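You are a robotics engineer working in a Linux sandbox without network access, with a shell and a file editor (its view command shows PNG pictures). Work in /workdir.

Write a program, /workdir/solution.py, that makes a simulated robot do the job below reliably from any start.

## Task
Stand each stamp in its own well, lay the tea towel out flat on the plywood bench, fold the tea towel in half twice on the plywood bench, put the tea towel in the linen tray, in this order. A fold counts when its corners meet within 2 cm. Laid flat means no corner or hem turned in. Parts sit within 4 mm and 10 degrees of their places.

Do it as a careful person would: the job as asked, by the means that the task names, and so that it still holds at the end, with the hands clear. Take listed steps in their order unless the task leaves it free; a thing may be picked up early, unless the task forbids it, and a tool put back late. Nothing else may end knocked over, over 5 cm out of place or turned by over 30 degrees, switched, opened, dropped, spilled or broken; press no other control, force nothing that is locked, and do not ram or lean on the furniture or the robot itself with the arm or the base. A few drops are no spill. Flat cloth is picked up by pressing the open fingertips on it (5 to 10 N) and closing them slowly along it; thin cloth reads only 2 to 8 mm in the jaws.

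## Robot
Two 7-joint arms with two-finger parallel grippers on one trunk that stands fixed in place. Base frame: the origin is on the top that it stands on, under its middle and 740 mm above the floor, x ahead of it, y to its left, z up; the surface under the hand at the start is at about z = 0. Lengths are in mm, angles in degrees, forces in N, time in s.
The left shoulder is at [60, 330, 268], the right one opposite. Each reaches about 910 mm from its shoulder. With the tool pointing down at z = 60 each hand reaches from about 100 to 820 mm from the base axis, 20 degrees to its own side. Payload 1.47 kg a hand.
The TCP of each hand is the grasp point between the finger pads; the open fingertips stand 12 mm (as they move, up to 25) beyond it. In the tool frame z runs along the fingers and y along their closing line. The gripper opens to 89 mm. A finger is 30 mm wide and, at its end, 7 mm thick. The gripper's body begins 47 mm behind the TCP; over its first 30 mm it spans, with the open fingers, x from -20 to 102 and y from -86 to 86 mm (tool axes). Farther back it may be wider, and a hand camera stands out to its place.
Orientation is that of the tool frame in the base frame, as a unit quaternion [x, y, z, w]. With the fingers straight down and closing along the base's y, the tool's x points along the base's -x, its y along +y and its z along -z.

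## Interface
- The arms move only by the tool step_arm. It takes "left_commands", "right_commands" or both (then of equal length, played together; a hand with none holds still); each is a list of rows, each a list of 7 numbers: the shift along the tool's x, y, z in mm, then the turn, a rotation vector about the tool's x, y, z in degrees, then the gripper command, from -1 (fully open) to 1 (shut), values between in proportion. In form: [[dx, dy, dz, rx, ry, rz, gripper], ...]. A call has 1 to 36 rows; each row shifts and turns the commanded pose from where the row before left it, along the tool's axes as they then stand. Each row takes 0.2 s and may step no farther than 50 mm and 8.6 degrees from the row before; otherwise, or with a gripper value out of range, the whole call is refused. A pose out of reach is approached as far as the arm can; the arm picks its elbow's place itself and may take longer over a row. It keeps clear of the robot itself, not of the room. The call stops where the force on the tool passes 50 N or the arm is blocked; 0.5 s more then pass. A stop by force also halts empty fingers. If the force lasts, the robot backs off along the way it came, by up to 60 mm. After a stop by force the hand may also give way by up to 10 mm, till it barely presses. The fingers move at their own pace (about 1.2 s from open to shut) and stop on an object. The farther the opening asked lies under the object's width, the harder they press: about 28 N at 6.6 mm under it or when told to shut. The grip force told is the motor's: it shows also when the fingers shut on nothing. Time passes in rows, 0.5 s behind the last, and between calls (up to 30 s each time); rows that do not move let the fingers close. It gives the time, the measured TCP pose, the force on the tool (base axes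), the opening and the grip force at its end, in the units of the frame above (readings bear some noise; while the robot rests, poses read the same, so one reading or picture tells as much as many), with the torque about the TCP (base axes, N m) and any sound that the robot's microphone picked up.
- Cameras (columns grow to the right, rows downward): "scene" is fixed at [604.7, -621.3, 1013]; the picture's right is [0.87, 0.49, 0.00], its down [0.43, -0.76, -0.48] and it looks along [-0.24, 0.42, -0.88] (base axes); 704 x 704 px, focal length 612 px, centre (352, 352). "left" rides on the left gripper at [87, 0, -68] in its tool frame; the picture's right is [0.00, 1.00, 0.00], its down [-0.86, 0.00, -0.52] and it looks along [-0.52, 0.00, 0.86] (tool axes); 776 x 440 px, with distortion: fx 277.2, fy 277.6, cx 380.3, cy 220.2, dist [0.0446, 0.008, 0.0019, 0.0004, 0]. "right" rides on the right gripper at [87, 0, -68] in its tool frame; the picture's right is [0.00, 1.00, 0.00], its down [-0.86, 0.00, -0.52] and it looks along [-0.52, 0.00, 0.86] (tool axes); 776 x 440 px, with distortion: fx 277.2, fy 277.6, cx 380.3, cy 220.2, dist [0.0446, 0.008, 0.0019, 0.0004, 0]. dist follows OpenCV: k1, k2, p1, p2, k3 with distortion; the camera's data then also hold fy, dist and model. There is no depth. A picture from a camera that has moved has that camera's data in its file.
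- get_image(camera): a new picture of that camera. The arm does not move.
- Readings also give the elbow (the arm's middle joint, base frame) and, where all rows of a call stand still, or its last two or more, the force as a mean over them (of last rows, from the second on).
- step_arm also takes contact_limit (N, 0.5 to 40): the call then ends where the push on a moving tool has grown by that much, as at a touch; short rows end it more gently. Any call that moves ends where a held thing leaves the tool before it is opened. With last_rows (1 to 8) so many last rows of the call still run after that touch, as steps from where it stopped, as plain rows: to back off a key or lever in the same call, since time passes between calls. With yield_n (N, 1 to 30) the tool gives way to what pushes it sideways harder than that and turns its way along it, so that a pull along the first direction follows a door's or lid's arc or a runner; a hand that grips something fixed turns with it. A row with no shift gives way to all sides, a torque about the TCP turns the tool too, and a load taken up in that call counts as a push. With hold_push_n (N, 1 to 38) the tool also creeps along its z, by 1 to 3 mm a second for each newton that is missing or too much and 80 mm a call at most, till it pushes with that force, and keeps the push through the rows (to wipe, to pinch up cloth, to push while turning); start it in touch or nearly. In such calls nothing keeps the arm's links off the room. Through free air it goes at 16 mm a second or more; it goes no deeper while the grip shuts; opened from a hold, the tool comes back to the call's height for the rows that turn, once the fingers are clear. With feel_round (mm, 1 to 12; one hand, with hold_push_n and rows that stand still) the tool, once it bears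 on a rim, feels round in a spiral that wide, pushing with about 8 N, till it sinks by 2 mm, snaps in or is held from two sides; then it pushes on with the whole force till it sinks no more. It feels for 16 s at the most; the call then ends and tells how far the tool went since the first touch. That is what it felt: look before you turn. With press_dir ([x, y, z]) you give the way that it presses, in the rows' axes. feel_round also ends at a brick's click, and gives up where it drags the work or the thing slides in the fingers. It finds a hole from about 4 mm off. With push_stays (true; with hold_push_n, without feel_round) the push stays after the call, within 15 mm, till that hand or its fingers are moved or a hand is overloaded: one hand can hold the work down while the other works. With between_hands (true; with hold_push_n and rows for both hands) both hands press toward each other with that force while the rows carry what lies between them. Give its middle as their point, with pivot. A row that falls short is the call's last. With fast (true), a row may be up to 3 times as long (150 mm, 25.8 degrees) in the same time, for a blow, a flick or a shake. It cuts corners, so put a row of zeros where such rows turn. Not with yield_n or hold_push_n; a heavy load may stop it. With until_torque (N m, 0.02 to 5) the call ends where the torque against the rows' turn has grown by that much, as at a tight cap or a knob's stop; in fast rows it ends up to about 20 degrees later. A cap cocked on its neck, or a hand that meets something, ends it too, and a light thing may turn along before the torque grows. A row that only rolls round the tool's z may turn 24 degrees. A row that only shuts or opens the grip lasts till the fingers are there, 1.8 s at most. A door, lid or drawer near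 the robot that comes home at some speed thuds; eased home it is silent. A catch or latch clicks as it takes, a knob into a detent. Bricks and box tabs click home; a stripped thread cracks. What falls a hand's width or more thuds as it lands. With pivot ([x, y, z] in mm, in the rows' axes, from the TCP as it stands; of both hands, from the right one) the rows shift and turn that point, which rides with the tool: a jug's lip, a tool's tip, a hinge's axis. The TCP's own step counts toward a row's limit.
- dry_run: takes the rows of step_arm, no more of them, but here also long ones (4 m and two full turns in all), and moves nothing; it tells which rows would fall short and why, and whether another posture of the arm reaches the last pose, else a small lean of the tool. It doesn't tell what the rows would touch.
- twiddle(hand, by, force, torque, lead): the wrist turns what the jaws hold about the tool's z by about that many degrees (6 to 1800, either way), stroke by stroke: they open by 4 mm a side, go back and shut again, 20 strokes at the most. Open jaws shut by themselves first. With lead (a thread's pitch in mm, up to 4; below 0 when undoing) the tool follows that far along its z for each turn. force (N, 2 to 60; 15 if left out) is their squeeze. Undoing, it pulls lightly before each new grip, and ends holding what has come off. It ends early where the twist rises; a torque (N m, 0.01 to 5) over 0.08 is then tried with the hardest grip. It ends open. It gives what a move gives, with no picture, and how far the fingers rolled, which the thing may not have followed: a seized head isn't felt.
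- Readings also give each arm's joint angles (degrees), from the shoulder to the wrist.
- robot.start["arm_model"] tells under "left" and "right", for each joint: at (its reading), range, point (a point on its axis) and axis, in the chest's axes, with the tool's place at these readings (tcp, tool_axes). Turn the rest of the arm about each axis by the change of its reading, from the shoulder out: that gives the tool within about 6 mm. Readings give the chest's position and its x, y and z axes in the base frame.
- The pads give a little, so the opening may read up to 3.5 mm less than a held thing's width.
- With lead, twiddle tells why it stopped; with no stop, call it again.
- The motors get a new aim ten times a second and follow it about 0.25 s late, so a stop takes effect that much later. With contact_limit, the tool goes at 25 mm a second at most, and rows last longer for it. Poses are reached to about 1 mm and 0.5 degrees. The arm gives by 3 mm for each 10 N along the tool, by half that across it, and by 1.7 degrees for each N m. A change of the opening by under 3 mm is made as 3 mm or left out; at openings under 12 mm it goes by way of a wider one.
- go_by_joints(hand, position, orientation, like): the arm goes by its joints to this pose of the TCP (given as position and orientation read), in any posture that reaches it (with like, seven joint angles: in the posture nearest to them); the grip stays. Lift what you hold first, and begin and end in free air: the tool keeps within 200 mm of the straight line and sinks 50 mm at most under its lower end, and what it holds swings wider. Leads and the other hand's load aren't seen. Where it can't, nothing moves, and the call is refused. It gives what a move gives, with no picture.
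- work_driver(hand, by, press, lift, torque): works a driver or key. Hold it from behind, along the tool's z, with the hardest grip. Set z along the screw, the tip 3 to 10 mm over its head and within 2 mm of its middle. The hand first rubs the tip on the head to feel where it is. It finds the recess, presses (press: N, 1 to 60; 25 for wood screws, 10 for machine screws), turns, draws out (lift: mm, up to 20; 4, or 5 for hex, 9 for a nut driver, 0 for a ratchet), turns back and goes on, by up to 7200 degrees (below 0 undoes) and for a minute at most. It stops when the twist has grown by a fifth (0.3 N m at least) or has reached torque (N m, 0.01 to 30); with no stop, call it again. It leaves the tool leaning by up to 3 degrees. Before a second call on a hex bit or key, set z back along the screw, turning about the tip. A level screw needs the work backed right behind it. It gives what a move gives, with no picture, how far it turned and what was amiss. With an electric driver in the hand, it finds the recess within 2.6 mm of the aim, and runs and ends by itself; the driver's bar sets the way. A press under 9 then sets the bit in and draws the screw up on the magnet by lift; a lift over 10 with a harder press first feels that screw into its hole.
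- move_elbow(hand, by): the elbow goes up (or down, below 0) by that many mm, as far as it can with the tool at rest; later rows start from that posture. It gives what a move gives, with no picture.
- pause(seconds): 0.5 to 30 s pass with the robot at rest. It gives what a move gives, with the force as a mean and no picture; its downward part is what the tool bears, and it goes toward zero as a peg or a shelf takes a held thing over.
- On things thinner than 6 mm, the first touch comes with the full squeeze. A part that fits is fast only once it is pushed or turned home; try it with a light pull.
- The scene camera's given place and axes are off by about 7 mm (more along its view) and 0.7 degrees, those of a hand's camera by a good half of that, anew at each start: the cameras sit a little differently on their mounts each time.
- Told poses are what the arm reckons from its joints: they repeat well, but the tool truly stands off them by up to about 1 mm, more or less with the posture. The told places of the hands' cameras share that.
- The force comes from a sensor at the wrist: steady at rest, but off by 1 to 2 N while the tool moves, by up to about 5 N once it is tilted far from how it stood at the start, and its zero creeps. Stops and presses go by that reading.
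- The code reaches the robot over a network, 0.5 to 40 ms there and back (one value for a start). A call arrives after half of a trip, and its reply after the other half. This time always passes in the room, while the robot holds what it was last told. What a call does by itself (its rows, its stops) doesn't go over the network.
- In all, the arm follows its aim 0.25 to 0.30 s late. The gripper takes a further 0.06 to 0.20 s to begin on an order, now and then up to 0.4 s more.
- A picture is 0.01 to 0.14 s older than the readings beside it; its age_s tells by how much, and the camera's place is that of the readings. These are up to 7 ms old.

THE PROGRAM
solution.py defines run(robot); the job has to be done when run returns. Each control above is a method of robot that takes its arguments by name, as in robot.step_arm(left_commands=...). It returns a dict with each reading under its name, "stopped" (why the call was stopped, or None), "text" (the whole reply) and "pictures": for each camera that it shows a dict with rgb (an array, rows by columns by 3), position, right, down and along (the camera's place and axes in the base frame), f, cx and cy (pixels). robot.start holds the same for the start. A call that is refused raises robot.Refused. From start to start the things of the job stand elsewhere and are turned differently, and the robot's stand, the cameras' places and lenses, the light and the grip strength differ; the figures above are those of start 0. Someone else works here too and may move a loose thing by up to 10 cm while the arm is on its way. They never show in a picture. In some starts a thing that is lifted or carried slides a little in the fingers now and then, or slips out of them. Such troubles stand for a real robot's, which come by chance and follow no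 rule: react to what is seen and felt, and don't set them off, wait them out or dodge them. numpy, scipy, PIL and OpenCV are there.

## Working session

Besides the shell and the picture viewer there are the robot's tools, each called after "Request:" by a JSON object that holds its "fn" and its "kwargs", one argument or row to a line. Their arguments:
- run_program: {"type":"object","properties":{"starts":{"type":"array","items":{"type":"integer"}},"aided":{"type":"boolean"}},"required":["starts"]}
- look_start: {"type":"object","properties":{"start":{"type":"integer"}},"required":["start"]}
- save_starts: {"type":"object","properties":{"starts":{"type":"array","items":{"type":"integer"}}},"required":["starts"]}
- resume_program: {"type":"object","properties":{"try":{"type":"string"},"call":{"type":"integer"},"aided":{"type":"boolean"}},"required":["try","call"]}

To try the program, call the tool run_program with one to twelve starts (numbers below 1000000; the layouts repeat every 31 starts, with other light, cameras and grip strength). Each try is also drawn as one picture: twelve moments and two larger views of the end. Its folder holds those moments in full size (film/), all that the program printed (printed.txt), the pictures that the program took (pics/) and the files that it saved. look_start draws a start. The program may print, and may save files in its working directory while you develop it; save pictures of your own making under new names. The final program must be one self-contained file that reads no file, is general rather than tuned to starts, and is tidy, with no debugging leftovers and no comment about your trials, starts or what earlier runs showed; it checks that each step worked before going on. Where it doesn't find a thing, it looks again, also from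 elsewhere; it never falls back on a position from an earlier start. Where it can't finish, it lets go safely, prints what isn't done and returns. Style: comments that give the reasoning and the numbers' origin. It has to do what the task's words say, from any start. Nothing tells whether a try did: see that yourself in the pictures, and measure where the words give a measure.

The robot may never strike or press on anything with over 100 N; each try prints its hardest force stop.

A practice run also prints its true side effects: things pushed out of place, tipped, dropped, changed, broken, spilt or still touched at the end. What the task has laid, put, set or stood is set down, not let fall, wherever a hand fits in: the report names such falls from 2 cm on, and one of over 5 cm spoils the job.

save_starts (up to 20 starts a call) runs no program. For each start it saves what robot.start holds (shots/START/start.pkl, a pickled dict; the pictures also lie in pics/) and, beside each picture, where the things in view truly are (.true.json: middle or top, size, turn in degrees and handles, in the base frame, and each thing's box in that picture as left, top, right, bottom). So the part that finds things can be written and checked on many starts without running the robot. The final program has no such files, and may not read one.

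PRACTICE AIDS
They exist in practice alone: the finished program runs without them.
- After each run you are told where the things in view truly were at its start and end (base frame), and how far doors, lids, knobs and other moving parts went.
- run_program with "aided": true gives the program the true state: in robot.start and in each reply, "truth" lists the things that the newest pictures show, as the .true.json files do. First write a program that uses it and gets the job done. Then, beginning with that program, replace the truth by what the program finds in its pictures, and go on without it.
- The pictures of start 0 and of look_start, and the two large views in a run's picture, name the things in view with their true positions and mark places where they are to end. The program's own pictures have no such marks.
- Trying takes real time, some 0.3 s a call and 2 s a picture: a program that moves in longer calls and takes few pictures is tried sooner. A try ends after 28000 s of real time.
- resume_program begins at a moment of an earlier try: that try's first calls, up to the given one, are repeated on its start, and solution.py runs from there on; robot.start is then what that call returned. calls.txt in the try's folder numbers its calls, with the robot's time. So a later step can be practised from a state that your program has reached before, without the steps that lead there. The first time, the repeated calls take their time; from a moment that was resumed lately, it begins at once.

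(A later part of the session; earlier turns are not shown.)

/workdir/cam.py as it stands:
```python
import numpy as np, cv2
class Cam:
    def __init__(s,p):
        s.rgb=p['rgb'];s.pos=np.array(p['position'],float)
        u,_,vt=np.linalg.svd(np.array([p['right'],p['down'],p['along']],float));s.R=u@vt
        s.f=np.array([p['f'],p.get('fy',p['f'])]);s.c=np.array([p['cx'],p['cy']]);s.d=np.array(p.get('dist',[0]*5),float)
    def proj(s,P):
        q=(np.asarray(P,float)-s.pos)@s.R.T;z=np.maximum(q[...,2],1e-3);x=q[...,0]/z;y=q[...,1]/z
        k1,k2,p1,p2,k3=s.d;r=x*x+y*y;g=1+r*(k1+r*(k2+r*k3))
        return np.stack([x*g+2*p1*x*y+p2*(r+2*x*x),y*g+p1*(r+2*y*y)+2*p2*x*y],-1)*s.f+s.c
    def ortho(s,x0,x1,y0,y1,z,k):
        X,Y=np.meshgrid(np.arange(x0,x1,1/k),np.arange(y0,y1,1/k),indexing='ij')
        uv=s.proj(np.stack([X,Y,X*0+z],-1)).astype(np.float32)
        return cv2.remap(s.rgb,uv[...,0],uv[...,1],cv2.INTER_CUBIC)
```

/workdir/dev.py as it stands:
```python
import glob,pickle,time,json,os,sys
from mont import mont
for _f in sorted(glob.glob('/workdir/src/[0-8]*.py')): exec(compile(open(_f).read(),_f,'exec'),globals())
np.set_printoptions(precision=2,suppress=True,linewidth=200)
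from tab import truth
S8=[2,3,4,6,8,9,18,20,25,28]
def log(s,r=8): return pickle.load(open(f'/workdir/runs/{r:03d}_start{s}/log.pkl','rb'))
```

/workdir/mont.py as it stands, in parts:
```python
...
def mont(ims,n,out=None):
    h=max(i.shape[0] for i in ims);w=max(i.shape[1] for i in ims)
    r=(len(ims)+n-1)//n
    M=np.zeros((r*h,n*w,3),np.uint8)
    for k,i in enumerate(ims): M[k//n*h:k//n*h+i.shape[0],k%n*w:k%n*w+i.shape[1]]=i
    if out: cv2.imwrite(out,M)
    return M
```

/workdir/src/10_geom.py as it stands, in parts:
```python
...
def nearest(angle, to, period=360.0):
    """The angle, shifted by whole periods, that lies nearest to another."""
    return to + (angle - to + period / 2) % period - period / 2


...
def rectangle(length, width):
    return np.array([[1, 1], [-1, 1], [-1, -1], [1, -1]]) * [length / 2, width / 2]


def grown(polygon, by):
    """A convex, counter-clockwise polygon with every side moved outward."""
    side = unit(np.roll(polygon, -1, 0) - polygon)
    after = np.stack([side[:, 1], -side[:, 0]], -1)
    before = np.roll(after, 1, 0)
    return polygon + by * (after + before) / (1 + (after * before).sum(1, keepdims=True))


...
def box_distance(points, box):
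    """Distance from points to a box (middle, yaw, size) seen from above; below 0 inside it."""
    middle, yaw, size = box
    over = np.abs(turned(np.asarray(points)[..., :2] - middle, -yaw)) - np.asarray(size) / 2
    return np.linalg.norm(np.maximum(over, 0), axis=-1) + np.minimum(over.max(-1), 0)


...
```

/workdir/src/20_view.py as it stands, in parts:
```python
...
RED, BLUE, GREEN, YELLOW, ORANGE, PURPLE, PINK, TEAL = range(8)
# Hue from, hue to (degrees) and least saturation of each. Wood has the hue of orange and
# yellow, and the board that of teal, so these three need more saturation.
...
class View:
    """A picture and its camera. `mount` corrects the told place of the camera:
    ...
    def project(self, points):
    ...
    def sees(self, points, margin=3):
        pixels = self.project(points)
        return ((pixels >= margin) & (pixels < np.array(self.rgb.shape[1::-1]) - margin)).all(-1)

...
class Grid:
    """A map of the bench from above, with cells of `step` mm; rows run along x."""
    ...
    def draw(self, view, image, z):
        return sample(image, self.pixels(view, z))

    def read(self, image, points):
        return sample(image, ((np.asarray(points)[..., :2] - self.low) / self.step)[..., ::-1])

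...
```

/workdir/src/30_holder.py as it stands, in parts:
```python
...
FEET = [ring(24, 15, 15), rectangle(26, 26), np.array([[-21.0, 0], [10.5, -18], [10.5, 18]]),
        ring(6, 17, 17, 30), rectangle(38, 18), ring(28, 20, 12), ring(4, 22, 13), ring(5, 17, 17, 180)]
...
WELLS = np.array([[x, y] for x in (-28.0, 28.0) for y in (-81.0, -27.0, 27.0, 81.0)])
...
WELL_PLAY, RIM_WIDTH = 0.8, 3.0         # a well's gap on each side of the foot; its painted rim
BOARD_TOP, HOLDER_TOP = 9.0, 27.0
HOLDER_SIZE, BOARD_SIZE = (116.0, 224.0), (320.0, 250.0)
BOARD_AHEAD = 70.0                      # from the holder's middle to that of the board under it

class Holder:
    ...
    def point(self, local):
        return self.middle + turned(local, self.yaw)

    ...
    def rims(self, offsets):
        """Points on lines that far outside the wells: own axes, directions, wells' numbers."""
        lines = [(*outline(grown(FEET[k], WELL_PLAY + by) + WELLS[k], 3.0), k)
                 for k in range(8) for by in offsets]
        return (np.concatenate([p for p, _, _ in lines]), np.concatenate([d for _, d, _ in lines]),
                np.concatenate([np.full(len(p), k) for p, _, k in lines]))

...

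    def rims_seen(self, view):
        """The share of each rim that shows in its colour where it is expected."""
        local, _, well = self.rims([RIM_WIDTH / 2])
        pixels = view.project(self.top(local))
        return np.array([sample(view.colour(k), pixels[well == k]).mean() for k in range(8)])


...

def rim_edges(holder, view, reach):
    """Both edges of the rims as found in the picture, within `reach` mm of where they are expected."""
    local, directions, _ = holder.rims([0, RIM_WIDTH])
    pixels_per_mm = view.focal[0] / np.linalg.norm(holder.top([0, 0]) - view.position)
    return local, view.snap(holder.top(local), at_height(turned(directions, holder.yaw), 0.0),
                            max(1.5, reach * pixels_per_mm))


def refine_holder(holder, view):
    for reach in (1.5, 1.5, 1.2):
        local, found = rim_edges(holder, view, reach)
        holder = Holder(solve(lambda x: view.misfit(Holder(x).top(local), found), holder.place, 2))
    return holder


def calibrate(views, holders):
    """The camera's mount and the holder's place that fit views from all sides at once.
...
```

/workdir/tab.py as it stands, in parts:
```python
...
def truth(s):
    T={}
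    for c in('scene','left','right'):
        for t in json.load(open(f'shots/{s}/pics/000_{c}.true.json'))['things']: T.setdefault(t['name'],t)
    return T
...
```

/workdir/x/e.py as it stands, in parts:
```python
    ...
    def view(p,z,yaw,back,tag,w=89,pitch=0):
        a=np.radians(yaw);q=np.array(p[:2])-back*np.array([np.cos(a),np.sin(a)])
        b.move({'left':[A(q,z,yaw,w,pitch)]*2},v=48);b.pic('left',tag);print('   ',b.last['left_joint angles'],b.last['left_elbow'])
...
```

```bash
cd /workdir && cat x/lib.py && cat x/e.py && cat show.py mont.py tab.py
```

```text
import numpy as np, pickle, time, cv2
from scipy.spatial.transform import Rotation as Rot
R0=np.diag([-1.,1,-1])
SH={'left':np.array([60.,330]),'right':np.array([60.,-330])}
def frame(yaw,pitch=0,roll=0): return Rot.from_euler('ZYX',[yaw,pitch,roll],degrees=True).as_matrix()@R0
def near(a,ref,per=360): return ref+(a-ref+per/2)%per-per/2
def az(h,p): d=np.array(p[:2])-SH[h]; return np.degrees(np.arctan2(d[1],d[0]))
class B:
    def __init__(s,robot):
        s.r=robot;s.last=robot.start;s.log=[]
        s.w={h:(0. if s.last[h+'_gripper_force']>10 else s.last[h+'_gripper_width']) for h in SH}
    def pose(s,h): return np.array(s.last[h+'_position']),Rot.from_quat(s.last[h+'_orientation']).as_matrix()
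    def st(s,h):
        p,R=s.pose(h);e=Rot.from_matrix(R@R0).as_euler('ZYX',degrees=True)
        j=s.last[h+'_joint angles'][6]
        e[0]=near(e[0],az(h,p)-180+(j if h=='left' else -j))
        return np.array([*p,*e,s.w[h]])
    def wp(s,h,p,yaw,w=None,pitch=0,roll=0):
        return np.array([*p,near(yaw,az(h,p)-180),pitch,roll,s.w[h] if w is None else w],float)
    def move(s,paths,v=40,tag='',**k):
        cur={h:s.st(h) for h in paths};pts={h:[] for h in paths}
        for i in range(len(next(iter(paths.values())))):
            n=1
            for h in paths:
                d=paths[h][i]-cur[h];n=max(n,np.linalg.norm(d[:3])/v,np.abs(d[3:6]).sum()/8.4)
            n=int(np.ceil(n))
            for h in paths:
                pts[h]+=[cur[h]+(paths[h][i]-cur[h])*(j+1)/n for j in range(n)];cur[h]=paths[h][i]
        t=time.time()
        while len(pts[h]):
            cmd={}
            for h in paths:
                p,R=s.pose(h);rows=[]
                for q in pts[h][:36]:
                    Rq=frame(*q[3:6]);w=Rot.from_matrix(R.T@Rq).as_rotvec(degrees=True);d=R.T@(q[:3]-p)
                    w*=min(1,8.55/max(1e-6,np.linalg.norm(w)));d*=min(1,49.5/max(1e-6,np.linalg.norm(d)))
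                    rows.append([*map(float,d),*map(float,w),float(np.clip(1-2*q[6]/89,-1,1))]);p=p+R@d;R=R@Rot.from_rotvec(w,degrees=True).as_matrix();s.w[h]=q[6]
                cmd[h+'_commands']=rows;pts[h]=pts[h][36:]
            s.last=s.r.step_arm(**cmd,**k)
            if s.last['stopped']: break
        s.show(paths,tag,t)
    def show(s,hs,tag,t):
        print(tag,'t',s.last['time'],round(time.time()-t,1),s.last['stopped'] or '',*[f"{h[0]}{np.round(s.st(h)[:4],1).tolist()} w{s.last[h+'_gripper_width']} F{s.last[h+'_force']}" for h in hs])
    def still(s,ws,tag='',**k):
        t=time.time()
        s.last=s.r.step_arm(**{h+'_commands':[[0,0,0,0,0,0,float(np.clip(1-2*w/89,-1,1))] for w in ws[h]] for h in ws},**k)
        for h in ws: s.w[h]=ws[h][-1]
        s.show(ws,tag,t)
    def pic(s,c,tag=''):
        r=s.r.get_image(camera=c);p=dict(r['pictures'][c])
        T={t['name']:t for t in r.get('truth') or []}
        s.log.append(dict(cam=c,pic=p,left=s.pose('left'),right=s.pose('right'),truth=T,tag=tag))
        t=T.get('tea towel')
        if t: print('  pic',len(s.log)-1,c,tag,'open',t['lies_open'],'top',t['top_z'],np.array(t['own_corners']).astype(int).tolist())
        pickle.dump(s.log,open('log.pkl','wb'))
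        return T
    def pinch(s,tg,w=50,f=7,zup=90):
        s.move({h:[s.wp(h,[*p,zup],y,w),s.wp(h,[*p,29],y,w)] for h,(p,y) in tg.items()},tag='down')
        s.still({h:[w]*3 for h in tg},hold_push_n=f,tag='press')
        s.still({h:[0] for h in tg},hold_push_n=f,tag='close')
def unit(v): v=np.array(v,float); return v/np.linalg.norm(v)
def ang(v): return np.degrees(np.arctan2(v[1],v[0]))
def pick_yaw(h,p,yaw,turn=0,p2=None):
    c=[yaw+180*k for k in range(-4,3)]
    return min(c,key=lambda y:max(abs(y-az(h,p)+180),abs(y+turn-az(h,p if p2 is None else p2)+180)))
def A(p,z,yaw,w,pitch=0,roll=0): return np.array([p[0],p[1],z,yaw,pitch,roll,w],float)
def pinch(b,tg,w,f=7,rows=1):
    b.move({h:[A(p,110,y,w),A(p,29,y,w)] for h,(p,y) in tg.items()},tag='down',v=45)
    b.still({h:[w]*3 for h in tg},hold_push_n=f,tag='press')
    b.still({h:[0] for h in tg},hold_push_n=f,tag='close')
def corners(b,tag):
    return np.array(b.pic('scene',tag)['tea towel']['own_corners'])[:,:2]
def cycle(b,pl,pr,yc,w):
    u=unit(pl-pr);turn=near(90-ang(u),0);d=np.linalg.norm(pl-pr)
    P={'left':pl,'right':pr};S={'left':1,'right':-1}
    Y={h:pick_yaw(h,P[h],ang(u),turn,[350,yc+140*S[h]]) for h in P}
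    b.move({h:[A(P[h],170,Y[h],w)] for h in P},v=48)
    pinch(b,{h:(P[h],Y[h]) for h in P},w);b.pic('left');b.pic('right')
    m=(pl+pr)/2;way={h:[] for h in P}
    for f,z in((0,80),(.3,200),(.65,290),(1,345)):
        c=m+(np.array([470,yc])-m)*f;a=np.radians(ang(u)+turn*f)
        for h in P: way[h].append(A(c+S[h]*d/2*np.array([np.cos(a),np.sin(a)]),z,Y[h]+turn*f,0))
    b.move(way,v=35,tag='lift')
    b.move({h:[A([470,yc+S[h]*150],345,Y[h]+turn,0)] for h in P},v=5,contact_limit=4,tag='stretch')
    b.pic('scene','hang')
    d=b.st('left')[1]-b.st('right')[1]-6
    b.move({h:[A([x,yc+S[h]*d/2],z,Y[h]+turn,0) for x,z in((520,335),(480,290),(260,70),(215,36))] for h in P},v=25,tag='lay')
    b.pic('scene','laid')
    b.move({h:[A([212,yc+S[h]*d/2],36,Y[h]+turn,45),A([209,yc+S[h]*d/2],38,Y[h]+turn,45)] for h in P},v=1,tag='open')
    b.move({h:[A([200,yc+S[h]*d/2],100,Y[h]+turn,45),A([330,S[h]*300],250,Y[h]+turn,45)] for h in P},v=45,tag='away')
def run(robot):
    b=B(robot);W=b.wp
    b.move({'left':[A([400,280],280,-180,89,10)],'right':[A([340,-400],330,-180,89)]},v=48)
    T=b.pic('left','over')
    T={**{t['name']:t for t in robot.start['truth']},**T}
    c=np.array(T['stamp holder']['centre'][:2])
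    def view(p,z,yaw,back,tag,w=89,pitch=0):
        a=np.radians(yaw);q=np.array(p[:2])-back*np.array([np.cos(a),np.sin(a)])
        b.move({'left':[A(q,z,yaw,w,pitch)]*2},v=48);b.pic('left',tag);print('   ',b.last['left_joint angles'],b.last['left_elbow'])
    for y in (-270,-180,-90,-45): view(c,150,y,0,'cal')
    view(c+[160,0],200,-90,20,'st');view(c+[160,0],200,-180,20,'st')
    S=[t for n,t in T.items() if n.endswith(' stamp')]
    S.sort(key=lambda t:(-t['tilt'],t['centre'][2]))
    for t in S[:4]:
        for y in (-130,-230): view(t['centre'],105,y,-20,t['name'],40)
    view([350,-50],390,-90,-60,'towel',89,16)
    view([380,-200],350,-90,60,'tray',89,0)
    b.pic('scene')
import sys,pickle,glob
from mont import *
from cam import *
# show.py run n [idx...]   crops scene pictures round the towel's area
d=sorted(glob.glob(f'runs/{int(sys.argv[1]):03d}_*'))[0];L=pickle.load(open(d+'/log.pkl','rb'))
idx=[int(a) for a in sys.argv[3:]] or range(len(L))
ims=[]
for i in idx:
    l=L[i];im=l['pic']['rgb'][...,::-1]
    if l['cam']=='scene':
        c=Cam(l['pic']);u=c.proj([370,-70,60]);r=int(c.f[0]*370/np.linalg.norm(c.pos-[370,-70,60]))
        im=cv2.resize(cv2.getRectSubPix(np.ascontiguousarray(im),(2*r,2*r),tuple(u)),(440,440),interpolation=cv2.INTER_CUBIC)
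    else: im=im[:,168:608]
    im=im.copy();cv2.putText(im,f"{i} {l['tag']}",(5,22),0,.7,(0,0,255),2);ims.append(im)
mont(ims,int(sys.argv[2]),'v/a.jpg')
import sys,cv2,numpy as np
def mont(ims,n,out=None):
    h=max(i.shape[0] for i in ims);w=max(i.shape[1] for i in ims)
    r=(len(ims)+n-1)//n
    M=np.zeros((r*h,n*w,3),np.uint8)
    for k,i in enumerate(ims): M[k//n*h:k//n*h+i.shape[0],k%n*w:k%n*w+i.shape[1]]=i
    if out: cv2.imwrite(out,M)
    return M
import json,pickle,numpy as np
def truth(s):
    T={}
    for c in('scene','left','right'):
        for t in json.load(open(f'shots/{s}/pics/000_{c}.true.json'))['things']: T.setdefault(t['name'],t)
    return T
if __name__=='__main__':
  for s in range(33):
    T=truth(s);st=pickle.load(open(f'shots/{s}/start.pkl','rb'))
    g=lambda n:T.get(n,{})
    I=lambda v:[int(x) for x in v] if v else v
    print(s,'bench',I(g('plywood bench').get('top')),g('plywood bench').get('yaw'),'tray',I(g('linen tray').get('top')),g('linen tray').get('yaw'),'board',I(g('stamp board').get('centre')),g('stamp board').get('yaw'),'holder',I(g('stamp holder').get('centre')),g('stamp holder').get('yaw'),'cam',I(list(st['pictures']['scene']['position'])),int(st['pictures']['scene']['f']))
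    print('    ',' '.join(f"{n[:3]}{I(t['centre'])}t{t['tilt']}" for n,t in T.items() if n.endswith(' stamp') and t['tilt']>0), len([n for n in T if n.endswith(' stamp')]), 'towel',g('tea towel').get('lies_open'),[I(c) for c in g('tea towel').get('own_corners')])
```

```bash
cd /workdir && cat > t2.py <<'EOF'
from dev import *
ims=[]
for s in S8[:6]:
    L=log(s);ims.append(L[0]['pic']['rgb'][...,::-1])
mont(ims,2,'v/a.jpg')
L=log(2);print(L[0]['pic'].keys(),{k:v for k,v in L[0]['pic'].items() if k!='rgb'})
T=truth(2)
for n in ('stamp holder','stamp board'): print(T[n])
for n,t in T.items():
    if n.endswith(' stamp'): print(t)
print(json.load(open('shots/2/pics/000_left.true.json')).keys())
EOF
python t2.py
```

```text
dict_keys(['position', 'right', 'down', 'along', 'f', 'cx', 'cy', 'fy', 'dist', 'model', 'age_s', 'rgb']) {'position': array([472.9, 278.8, 362.6]), 'right': array([-0., -1., -0.]), 'down': array([-0.93,  0.  ,  0.36]), 'along': array([-0.36,  0.  , -0.93]), 'f': 277.2, 'cx': 380.3, 'cy': 220.2, 'fy': 277.6, 'dist': array([0.04, 0.01, 0.  , 0.  , 0.  ]), 'model': 'radial', 'age_s': 0.075}
{'name': 'stamp holder', 'centre': [336.0, 305.0, 18.0], 'size': [224.0, 116.0, 18.0], 'yaw': 90.0, 'tilt': 0, 'foot_top_z': [9.0, 27.0], 'box': [430, 394, 563, 481]}
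{'name': 'stamp board', 'centre': [406.0, 305.0, 5.0], 'size': [250.0, 320.0, 9.0], 'yaw': 90.0, 'tilt': 0, 'foot_top_z': [0.0, 9.0], 'box': [397, 385, 571, 568]}
{'name': 'round stamp', 'centre': [452.0, 418.0, 35.0], 'size': [30.0, 30.0, 52.0], 'yaw': 136.0, 'tilt': 0, 'foot_top_z': [9.0, 61.0], 'box': [534, 490, 553, 515]}
{'name': 'square stamp', 'centre': [492.0, 161.0, 26.0], 'size': [26.0, 26.0, 52.0], 'yaw': 165.0, 'tilt': 0, 'foot_top_z': [0.0, 52.0], 'box': [389, 470, 409, 497]}
{'name': 'triangle stamp', 'centre': [551.0, 374.0, 35.0], 'size': [36.0, 32.0, 52.0], 'yaw': 43.0, 'tilt': 0, 'foot_top_z': [9.0, 61.0], 'box': [493, 532, 515, 561]}
{'name': 'hexagon stamp', 'centre': [541.0, 145.0, 26.0], 'size': [34.0, 29.0, 52.0], 'yaw': -82.0, 'tilt': 0, 'foot_top_z': [0.0, 52.0], 'box': [373, 491, 392, 516]}
{'name': 'oblong stamp', 'centre': [519.0, 451.0, 30.0], 'size': [18.0, 38.0, 52.0], 'yaw': -179.0, 'tilt': 16, 'foot_top_z': [0.0, 60.0], 'box': [539, 530, 567, 554]}
{'name': 'oval stamp', 'centre': [517.0, 235.0, 35.0], 'size': [24.0, 40.0, 52.0], 'yaw': -99.0, 'tilt': 0, 'foot_top_z': [9.0, 61.0], 'box': [427, 491, 443, 518]}
{'name': 'diamond stamp', 'centre': [531.0, 275.0, 35.0], 'size': [26.0, 44.0, 52.0], 'yaw': 90.0, 'tilt': 0, 'foot_top_z': [9.0, 61.0], 'box': [447, 504, 462, 532]}
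{'name': 'pentagon stamp', 'centre': [434.0, 342.0, 35.0], 'size': [32.0, 31.0, 52.0], 'yaw': -168.0, 'tilt': 0, 'foot_top_z': [9.0, 61.0], 'box': [495, 470, 513, 495]}
dict_keys(['time_s', 'things'])
```

View /workdir/v/a.jpg

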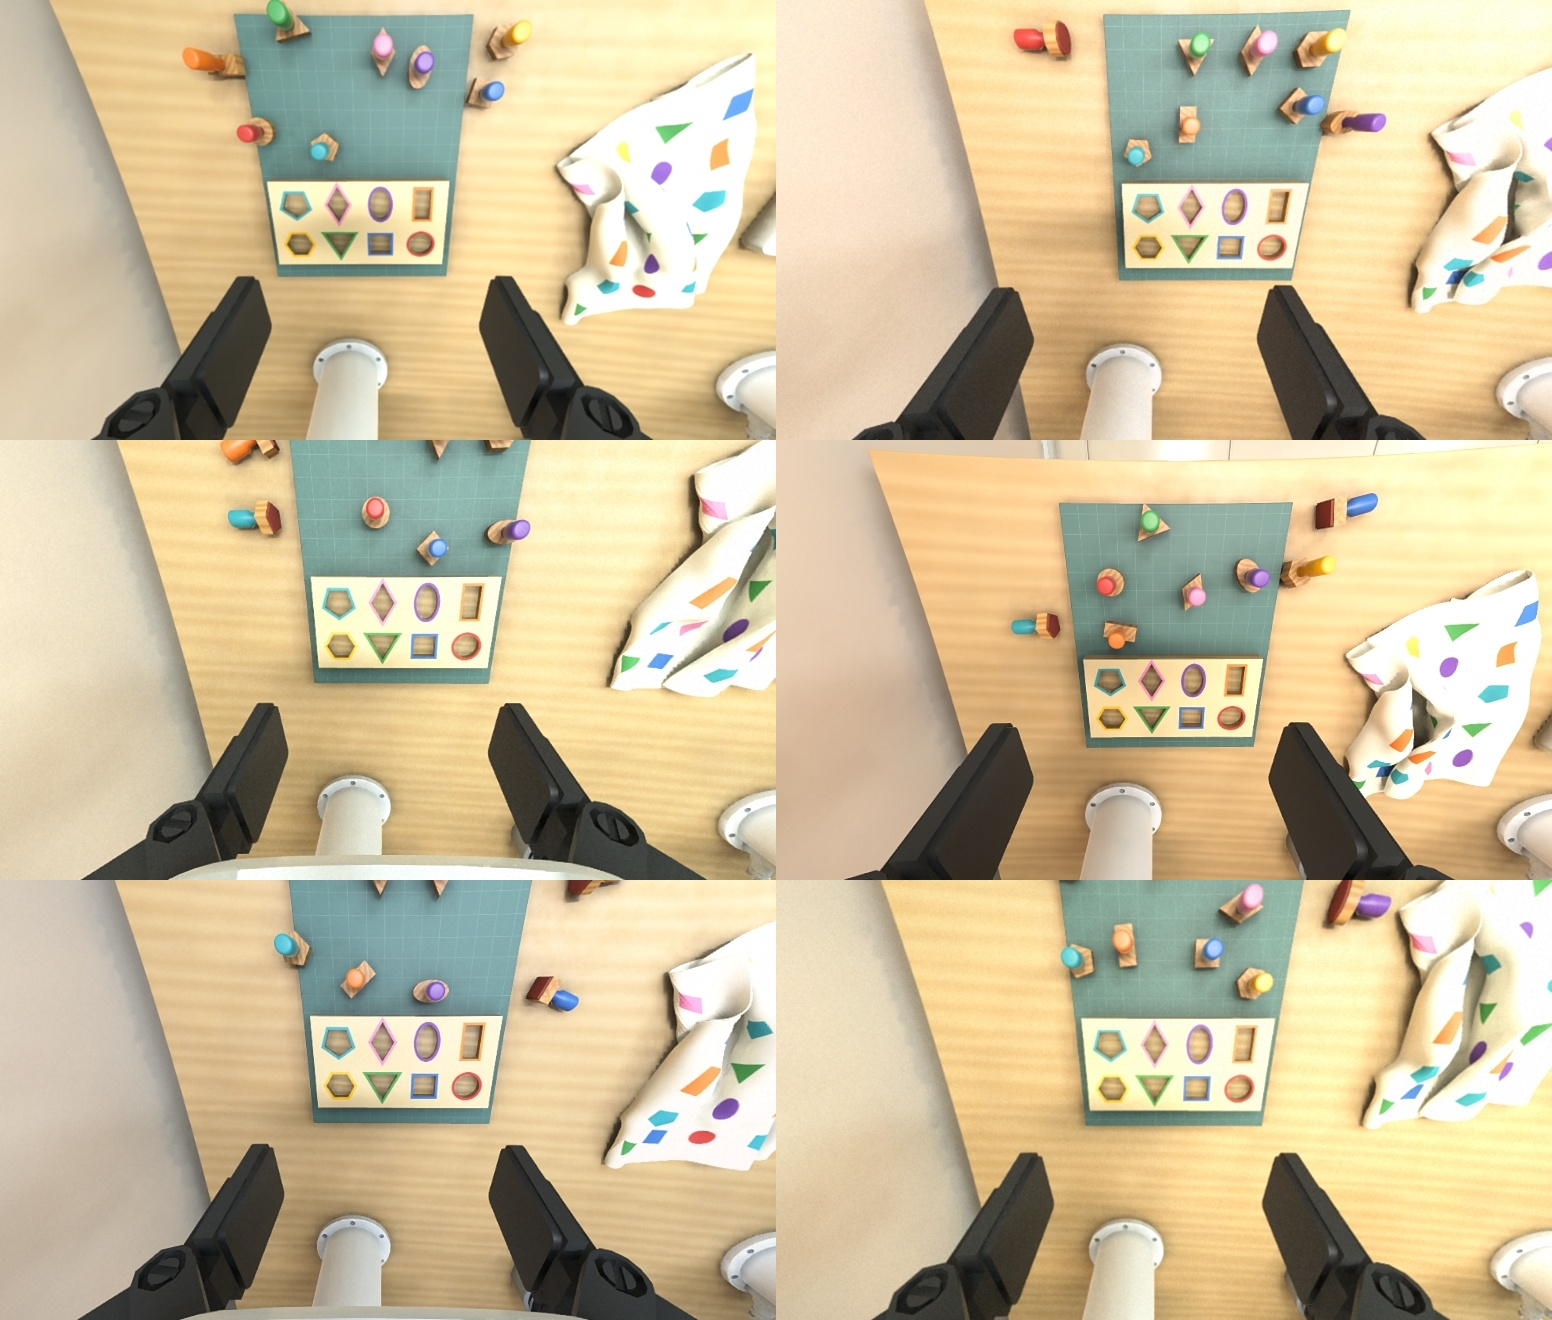

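```bash
cd /workdir && cat > t2.py <<'EOF'
from dev import *
# colour statistics of rims and handles, using the truth
for s in S8:
    L=log(s);T=truth(s);h=Holder([*T['stamp holder']['centre'][:2],0])
    v=View(L[0]['pic'])
    print(s,h.rims_seen(v))
ims=[]
for s in (2,28,20):
    L=log(s);T=truth(s);h=Holder([*T['stamp holder']['centre'][:2],0])
    for i in (0,2):
        v=View(L[i]['pic']);g=Grid(h.middle-[75,130],h.middle+[75,130],.33)
        im=np.ascontiguousarray(g.draw(v,np.asarray(L[i]['pic']['rgb']),27)[...,::-1])
        for p in h.rims([0,3])[0]:
            q=(h.point(p)-g.low)/g.step;cv2.circle(im,(int(round(q[1])),int(round(q[0]))),1,(0,0,0),-1)
        ims.append(im)
mont(ims,2,'v/a.jpg')
EOF
python t2.py
```

```text
2 [0.09 0.08 0.42 0.58 0.03 0.15 0.08 0.01]
3 [0.14 0.02 0.01 0.1  0.   0.04 0.01 0.  ]
4 [0.05 0.03 0.29 0.08 0.05 0.07 0.15 0.  ]
6 [0.29 0.03 0.02 0.22 0.12 0.   0.01 0.  ]
8 [0.24 0.13 0.34 0.1  0.06 0.25 0.46 0.  ]
9 [0.04 0.02 0.16 0.06 0.   0.08 0.04 0.  ]
18 [0.08 0.05 0.11 0.1  0.07 0.11 0.04 0.01]
20 [0.05 0.03 0.08 0.19 0.   0.1  0.   0.  ]
25 [0.08 0.12 0.15 0.48 0.24 0.09 0.11 0.  ]
28 [0.12 0.06 0.36 0.08 0.   0.18 0.1  0.01]
```

View /workdir/v/a.jpg

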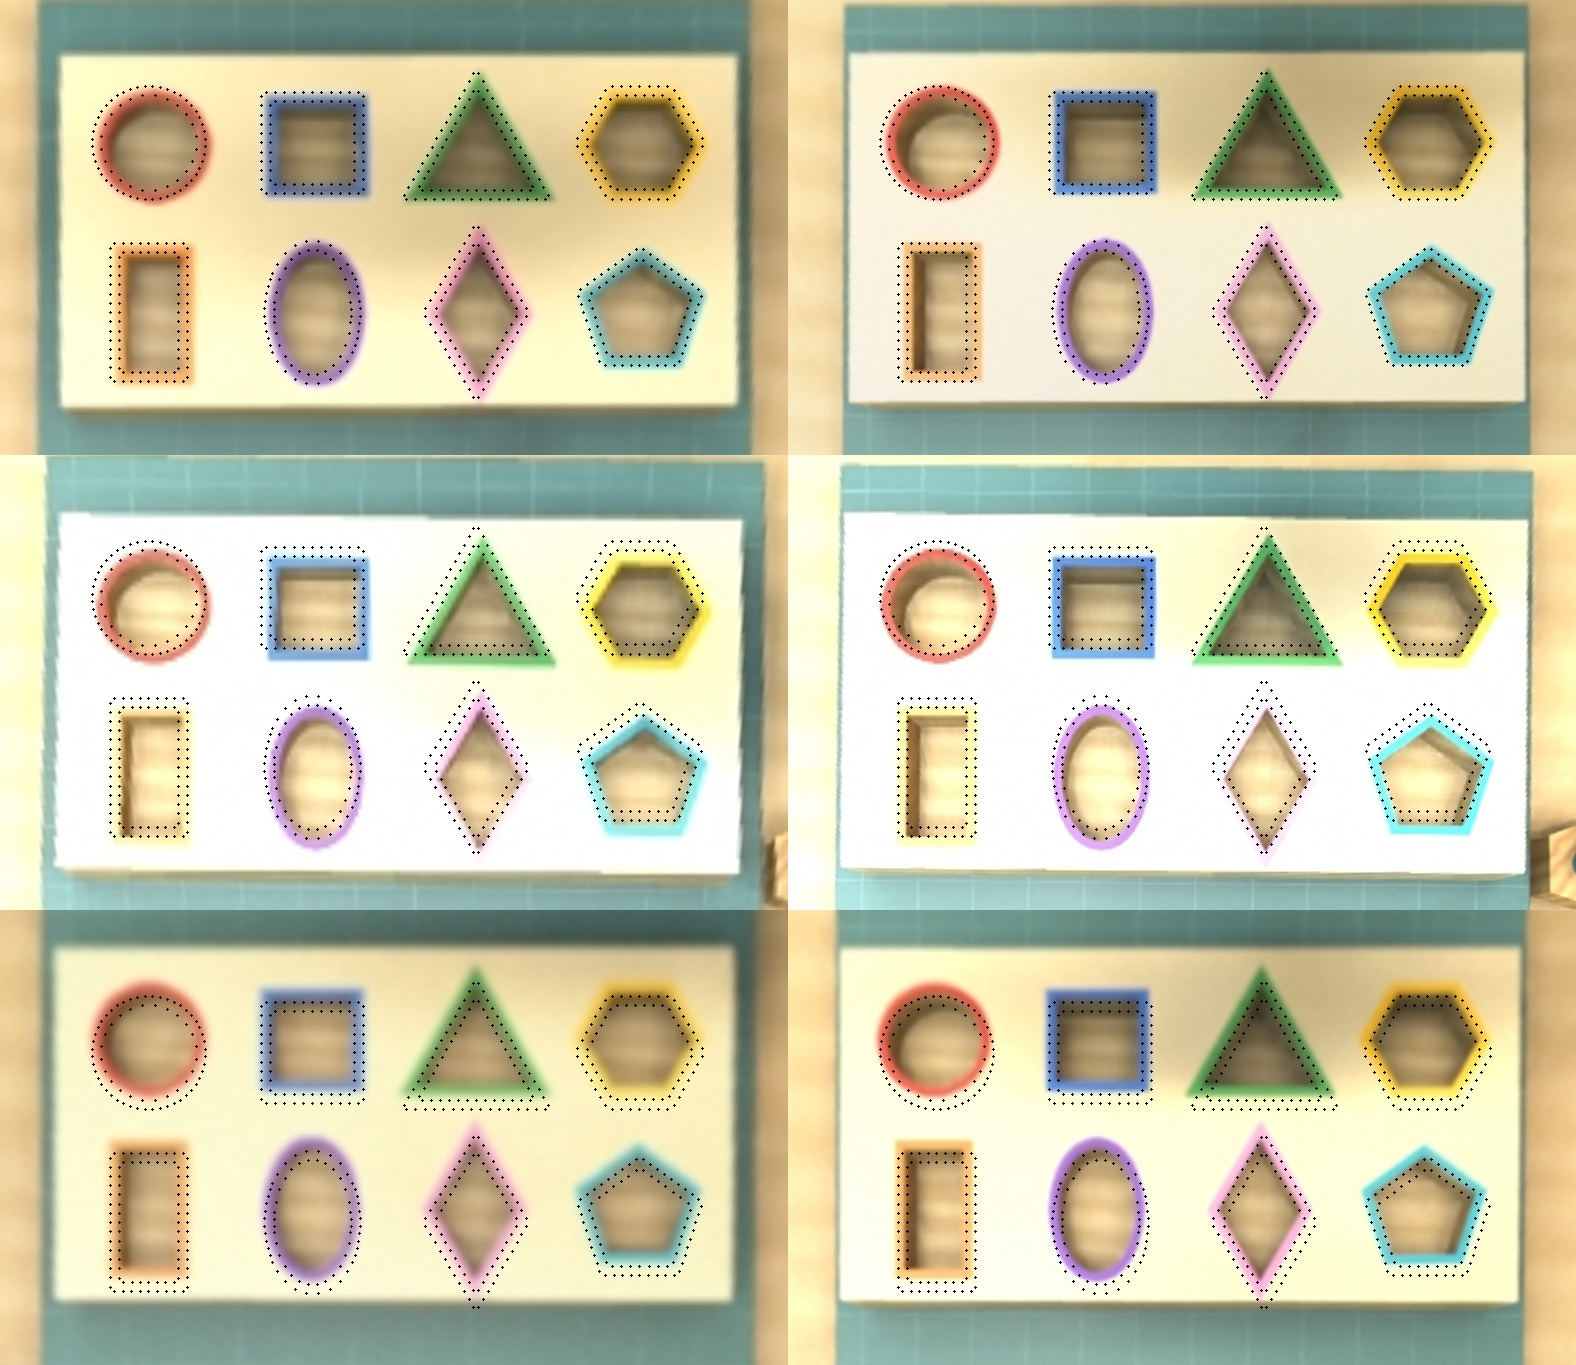

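```bash
cd /workdir && python - <<'EOF'
s=open('src/30_holder.py').read()
a=s.index('    def rims_seen'); b=s.index('def rim_edges')
new='''
def detail(image):
    """Brightness and colour of a map without their slow changes, which light and shade make."""
    lab = cv2.cvtColor(image / 255, cv2.COLOR_RGB2Lab) * np.float32([0.7, 1, 1])
    return cv2.GaussianBlur(lab, (0, 0), 0.8) - cv2.GaussianBlur(lab, (0, 0), 3.5)


def holder_drawing(step):
    """The holder's top as it looks from above, in cells of `step` mm round its middle."""
    fine = 4
    half = int(125 / step) * fine + fine // 2
    image = np.full((2 * half, 2 * half, 3), BOARD_PAINT, np.float32)
    shapes = [(rectangle(*HOLDER_SIZE), HOLDER_PAINT)]
    for k in range(8):
        shapes += [(grown(FEET[k], WELL_PLAY + RIM_WIDTH) + WELLS[k], PAINTS[k]),
                   (grown(FEET[k], WELL_PLAY) + WELLS[k], WOOD_PAINT)]
    for polygon, paint in shapes:
        cells = (polygon[:, ::-1] / step * fine + half - 0.5) * 16
        cv2.fillConvexPoly(image, np.round(cells).astype(np.int32), paint, cv2.LINE_8, 4)
    return cv2.resize(image, None, fx=1 / fine, fy=1 / fine, interpolation=cv2.INTER_AREA)


def spot_holder(view, around, span, yaws):
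    """The holder within `span` mm of a place, by likeness to its drawing; None if it isn't there."""
    grid = Grid(np.subtract(around, span + 126), np.add(around, span + 127), 2.0)
    seen = detail(grid.draw(view, view.rgb, HOLDER_TOP))
    drawing = detail(holder_drawing(grid.step))
    half = len(drawing) // 2
    cells = (np.stack(np.mgrid[-half:half + 1, -half:half + 1], -1)) * grid.step
    drawing *= (box_distance(cells, ([0, 0], 0, HOLDER_SIZE)) < -2)[..., None]

    def likeness(yaw):
        turn = cv2.getRotationMatrix2D((half, half), yaw, 1.0)
        pattern = cv2.warpAffine(drawing, turn, drawing.shape[:2])
        inside = np.float32(np.abs(pattern).sum(-1) > 0)
        energy = cv2.matchTemplate((seen ** 2).sum(-1), inside, cv2.TM_CCORR) + 4 * inside.sum()
        score = cv2.matchTemplate(seen, pattern, cv2.TM_CCORR) / np.sqrt(energy * (pattern ** 2).sum())
        row, column = np.unravel_index(score.argmax(), score.shape)
        return (score.max(), *grid.xy[row + half, column + half], yaw)

    best = max(likeness(yaw) for yaw in yaws)
    best = max(likeness(best[3] + turn) for turn in (-2.0, -1.0, 0.0, 1.0, 2.0))
    holder = Holder(best[1:])
    holder.score = best[0]
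    return holder


'''
s=s[:a]+new+s[b:]
s=s.replace('''BOARD_AHEAD = 70.0 ''','''HOLDER_PAINT, WOOD_PAINT, BOARD_PAINT = (250, 238, 200), (180, 150, 105), (105, 150, 145)
BOARD_AHEAD = 70.0 ''')
open('src/30_holder.py','w').write(s)
s=open('src/20_view.py').read()
s=s.replace('''# Hue from,''','''PAINTS = [(225, 85, 75), (75, 115, 195), (90, 165, 85), (240, 200, 60),
          (245, 165, 85), (165, 115, 205), (245, 165, 200), (95, 195, 195)]
# Hue from,''')
open('src/20_view.py','w').write(s)
EOF
cat > t1.py <<'EOF'
from dev import *
M={}
for s in S8:
    L=log(s);T=truth(s);t=time.time()
    h=spot_holder(View(L[0]['pic']),[350,280],200,range(-40,41,4));t1=time.time()-t
    no=spot_holder(View(L[-3]['pic']),[350,-200],200,range(-40,41,4))
    vs=[View(l['pic']) for l in L if l['tag']=='cal']
    hs=[spot_holder(v,h.middle,20,[h.yaw]) for v in vs];sc=[a.score for a in hs]
    hs=[refine_holder(a,v) for a,v in zip(hs,vs)]
    m,H,e=calibrate(vs,hs)
    hs=[refine_holder(H,v) for v in vs]
    m,H,e=calibrate(vs,hs)
    M[s]=(m,H.place)
    print(s,np.array([h.score,no.score,*sc]),h.place-[*T['stamp holder']['centre'][:2],0],'mount',m,'H',H.place-[*T['stamp holder']['centre'][:2],0],round(e,2),'dev',np.abs([refine_holder(H,v).place-H.place for v in vs]).max(0),round(t1,1),round(time.time()-t,1))
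pickle.dump(M,open('mounts.pkl','wb'))
EOF
python t1.py
```

```text
2 [0.83 0.13 0.87 0.87 0.82 0.84] [0. 1. 0.] mount [ 2.17 -1.43 -1.36 -0.34  0.12 -0.09] H [-0.1  -1.01  0.2 ] 0.27 dev [0.11 0.11 0.05] 1.4 3.7
3 [0.82 0.12 0.72 0.71 0.69 0.7 ] [-2.  5.  0.] mount [ 3.93 -1.95 -0.08 -0.1   0.37  0.23] H [ 0.49 -0.22  0.44] 0.37 dev [0.23 0.05 0.16] 1.3 3.6
4 [0.82 0.12 0.68 0.68 0.63 0.65] [ 6. -3.  0.] mount [-3.85  2.8   1.17 -0.08  0.17  0.2 ] H [ 0.98 -0.07 -0.38] 0.36 dev [0.09 0.08 0.11] 1.2 3.5
6 [0.76 0.15 0.54 0.56 0.55 0.52] [-2.  3.  0.] mount [2.47 3.41 1.3  0.48 0.18 0.05] H [-0.93 -1.84 -0.33] 0.34 dev [0.14 0.15 0.11] 1.3 3.5
8 [0.84 0.11 0.73 0.78 0.72 0.72] [ 4. -3.  0.] mount [-3.26  0.61 -0.16 -0.87  0.06  0.51] H [-0.72  1.23 -0.64] 0.38 dev [0.41 0.22 0.12] 1.3 3.5
9 [0.85 0.12 0.84 0.81 0.75 0.75] [2. 1. 0.] mount [-1.64  0.19 -0.73 -0.29  0.46 -0.17] H [0.45 0.33 0.07] 0.32 dev [0.32 0.19 0.08] 1.3 3.5
18 [0.8  0.13 0.72 0.71 0.69 0.69] [-4.  5.  0.] mount [-0.79 -3.26 -1.85 -0.07  0.4  -0.12] H [ 0.33 -0.14 -0.42] 0.37 dev [0.19 0.06 0.17] 1.2 3.5
20 [0.84 0.12 0.88 0.87 0.85 0.85] [-4. -1.  0.] mount [-2.77 -2.33 -1.9   0.04  0.4   0.1 ] H [-1.12 -0.01 -0.08] 0.26 dev [0.09 0.06 0.05] 1.3 3.5
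25 [0.86 0.13 0.84 0.85 0.83 0.79] [-4. -1. -1.] mount [ 0.28 -2.2   0.02  0.45 -0.3   0.02] H [ 1.18 -0.07 -0.71] 0.28 dev [0.17 0.22 0.12] 1.3 3.5
28 [0.77 0.12 0.72 0.78 0.68 0.65] [ 4.  1. -1.] mount [ 1.87  0.73  2.43 -0.28 -0.07 -0.01] H [ 1.16 -0.83 -0.57] 0.25 dev [0.13 0.08 0.04] 1.3 3.5
```

```bash
cd /workdir && cat > t2.py <<'EOF'
from dev import *
M=pickle.load(open('mounts.pkl','rb'))
ims=[]
for s in (3,6,8):
    L=log(s);T=truth(s)
    for l in L:
        if l['tag'].endswith('stamp'):
            t=T[l['tag']];v=View(l['pic'],M[s][0]);u=v.project(t['centre'])
            im=cv2.resize(cv2.getRectSubPix(np.ascontiguousarray(l['pic']['rgb'][...,::-1]),(130,130),tuple(map(float,u))),None,fx=2,fy=2,interpolation=cv2.INTER_CUBIC)
            cv2.putText(im,f"{s} {l['tag'][:4]} t{t['tilt']}",(3,14),0,.5,(0,0,0),1);ims.append(im)
mont(ims,6,'v/a.jpg')
EOF
python t2.py
```

```text
(no output)
```

View /workdir/v/a.jpg

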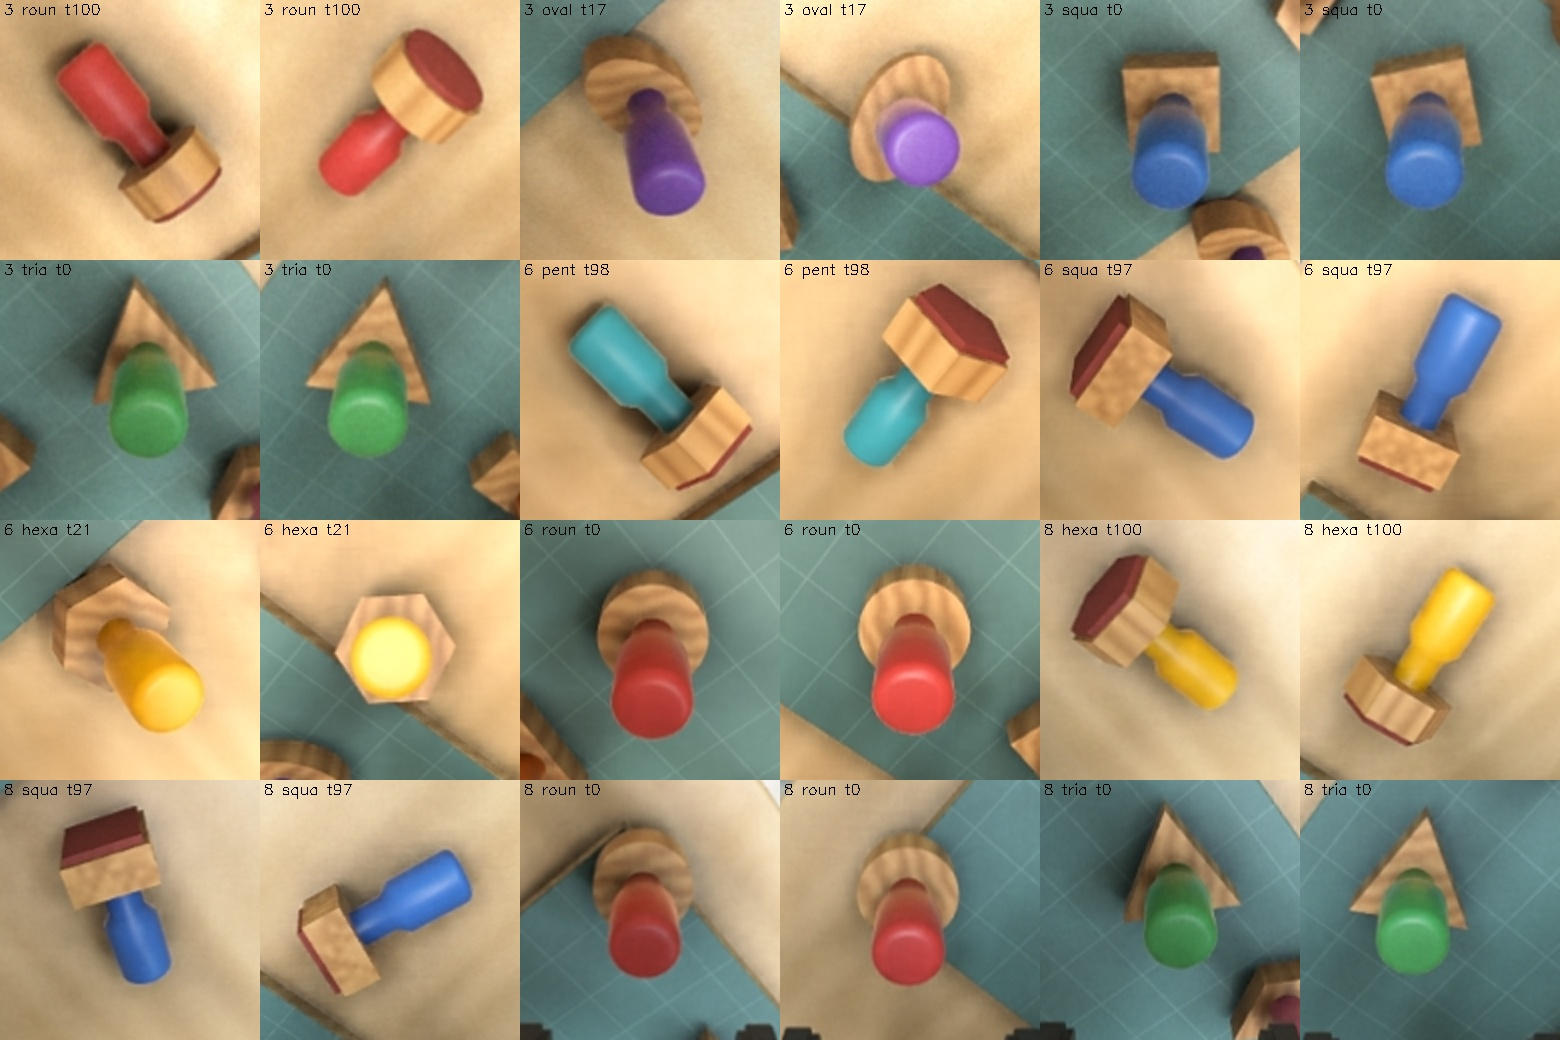

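```bash
cd /workdir && cat > t2.py <<'EOF'
from dev import *
M=pickle.load(open('mounts.pkl','rb'))
D={k:[] for k in list(range(8))+['bench','board','foot']}
def px(v,p,r=1):
    if not v.sees(np.array(p,float),8): return []
    u=np.round(v.project(p)).astype(int)
    return v.hsv[u[1]-r:u[1]+r+1,u[0]-r:u[0]+r+1].reshape(-1,3)
for s in S8:
    L=log(s);T=truth(s)
    for l in L:
        if l['cam']!='left' or l['tag'] in('towel','tray'): continue
        v=View(l['pic'],M[s][0])
        def ok(p):
            u=v.project(p);return u[1]<240
        for k,n in enumerate(NAMES):
            t=T.get(n+' stamp')
            if not t or t['tilt']>0: continue
            c=np.array(t['centre'],float)
            for dz in (6,14,22):
                if ok(c+[0,0,dz]): D[k]+=list(px(v,c+[0,0,dz]))
        b=np.array(T['stamp board']['centre'],float)
        for p in ([-100,150,-5],[-60,-140,-5],[175,0,-5],[-175,0,-5]):
            if ok(b+p): D['bench']+=list(px(v,b+p))
        for p in ([-150,0,4],[-140,60,4],[150,110,4],[150,-110,4]):
            if ok(b+p): D['board']+=list(px(v,b+p))
im=np.full((900,1500,3),255,np.uint8)
for k,d in D.items():
    if not len(d): continue
    d=np.array(d);h=nearest(d[:,0],np.median(d[:,0]) if k!=0 else 0)
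    print(k,len(d),'hue',np.percentile(h,[2,10,50,90,98]),'sat',np.percentile(d[:,1],[2,10,50,90,98]),'val',np.percentile(d[:,2],[2,10,50,90,98]))
    col=PAINTS[k][::-1] if isinstance(k,int) else {'bench':(0,0,0),'board':(120,120,120)}[k]
    for a in d: cv2.circle(im,(int((a[0]+15)%360*4)+30,int(880-a[1]*860)),1,col,-1)
for h in range(0,360,20): cv2.putText(im,str(h),(int((h+15)%360*4)+20,895),0,.5,(0,0,0),1)
for s in range(10): cv2.putText(im,str(s/10),(0,int(880-s*86)),0,.5,(0,0,0),1)
cv2.imwrite('v/a.jpg',im)
EOF
python t2.py
```

```text
0 1386 hue [-2.52  1.59  3.78  6.66  8.34] sat [0.22 0.42 0.64 0.73 0.76] val [0.48 0.57 0.82 0.99 1.  ]
1 1359 hue [207.62 212.39 215.12 217.14 219.81] sat [0.3  0.4  0.56 0.64 0.68] val [0.32 0.4  0.76 0.99 1.  ]
2 1512 hue [ 54.8   94.55 120.48 130.41 134.65] sat [0.29 0.35 0.46 0.52 0.53] val [0.29 0.35 0.62 0.85 0.94]
3 1116 hue [35.73 37.71 45.68 59.86 60.24] sat [0.03 0.27 0.73 0.91 0.96] val [0.61 0.67 0.95 1.   1.  ]
4 1116 hue [20.25 21.47 24.48 34.48 59.25] sat [0.17 0.36 0.69 0.83 0.85] val [0.56 0.63 0.94 1.   1.  ]
5 1026 hue [259.2  261.26 268.26 285.91 305.21] sat [0.18 0.29 0.43 0.52 0.54] val [0.28 0.34 0.72 0.97 1.  ]
6 1530 hue [298.99 313.51 334.48 351.81 358.7 ] sat [0.01 0.11 0.33 0.48 0.5 ] val [0.47 0.56 0.94 1.   1.  ]
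7 1233 hue [154.82 169.43 182.78 187.37 189.85] sat [0.32 0.4  0.54 0.66 0.69] val [0.34 0.38 0.68 0.92 1.  ]
bench 1413 hue [ 32.31  34.33  39.93  60.14 161.63] sat [0.1  0.21 0.33 0.42 0.48] val [0.61 0.77 0.93 1.   1.  ]
board 1746 hue [ 19.36  59.71 163.   176.79 180.8 ] sat [0.11 0.18 0.24 0.29 0.49] val [0.33 0.4  0.59 0.89 1.  ]
```

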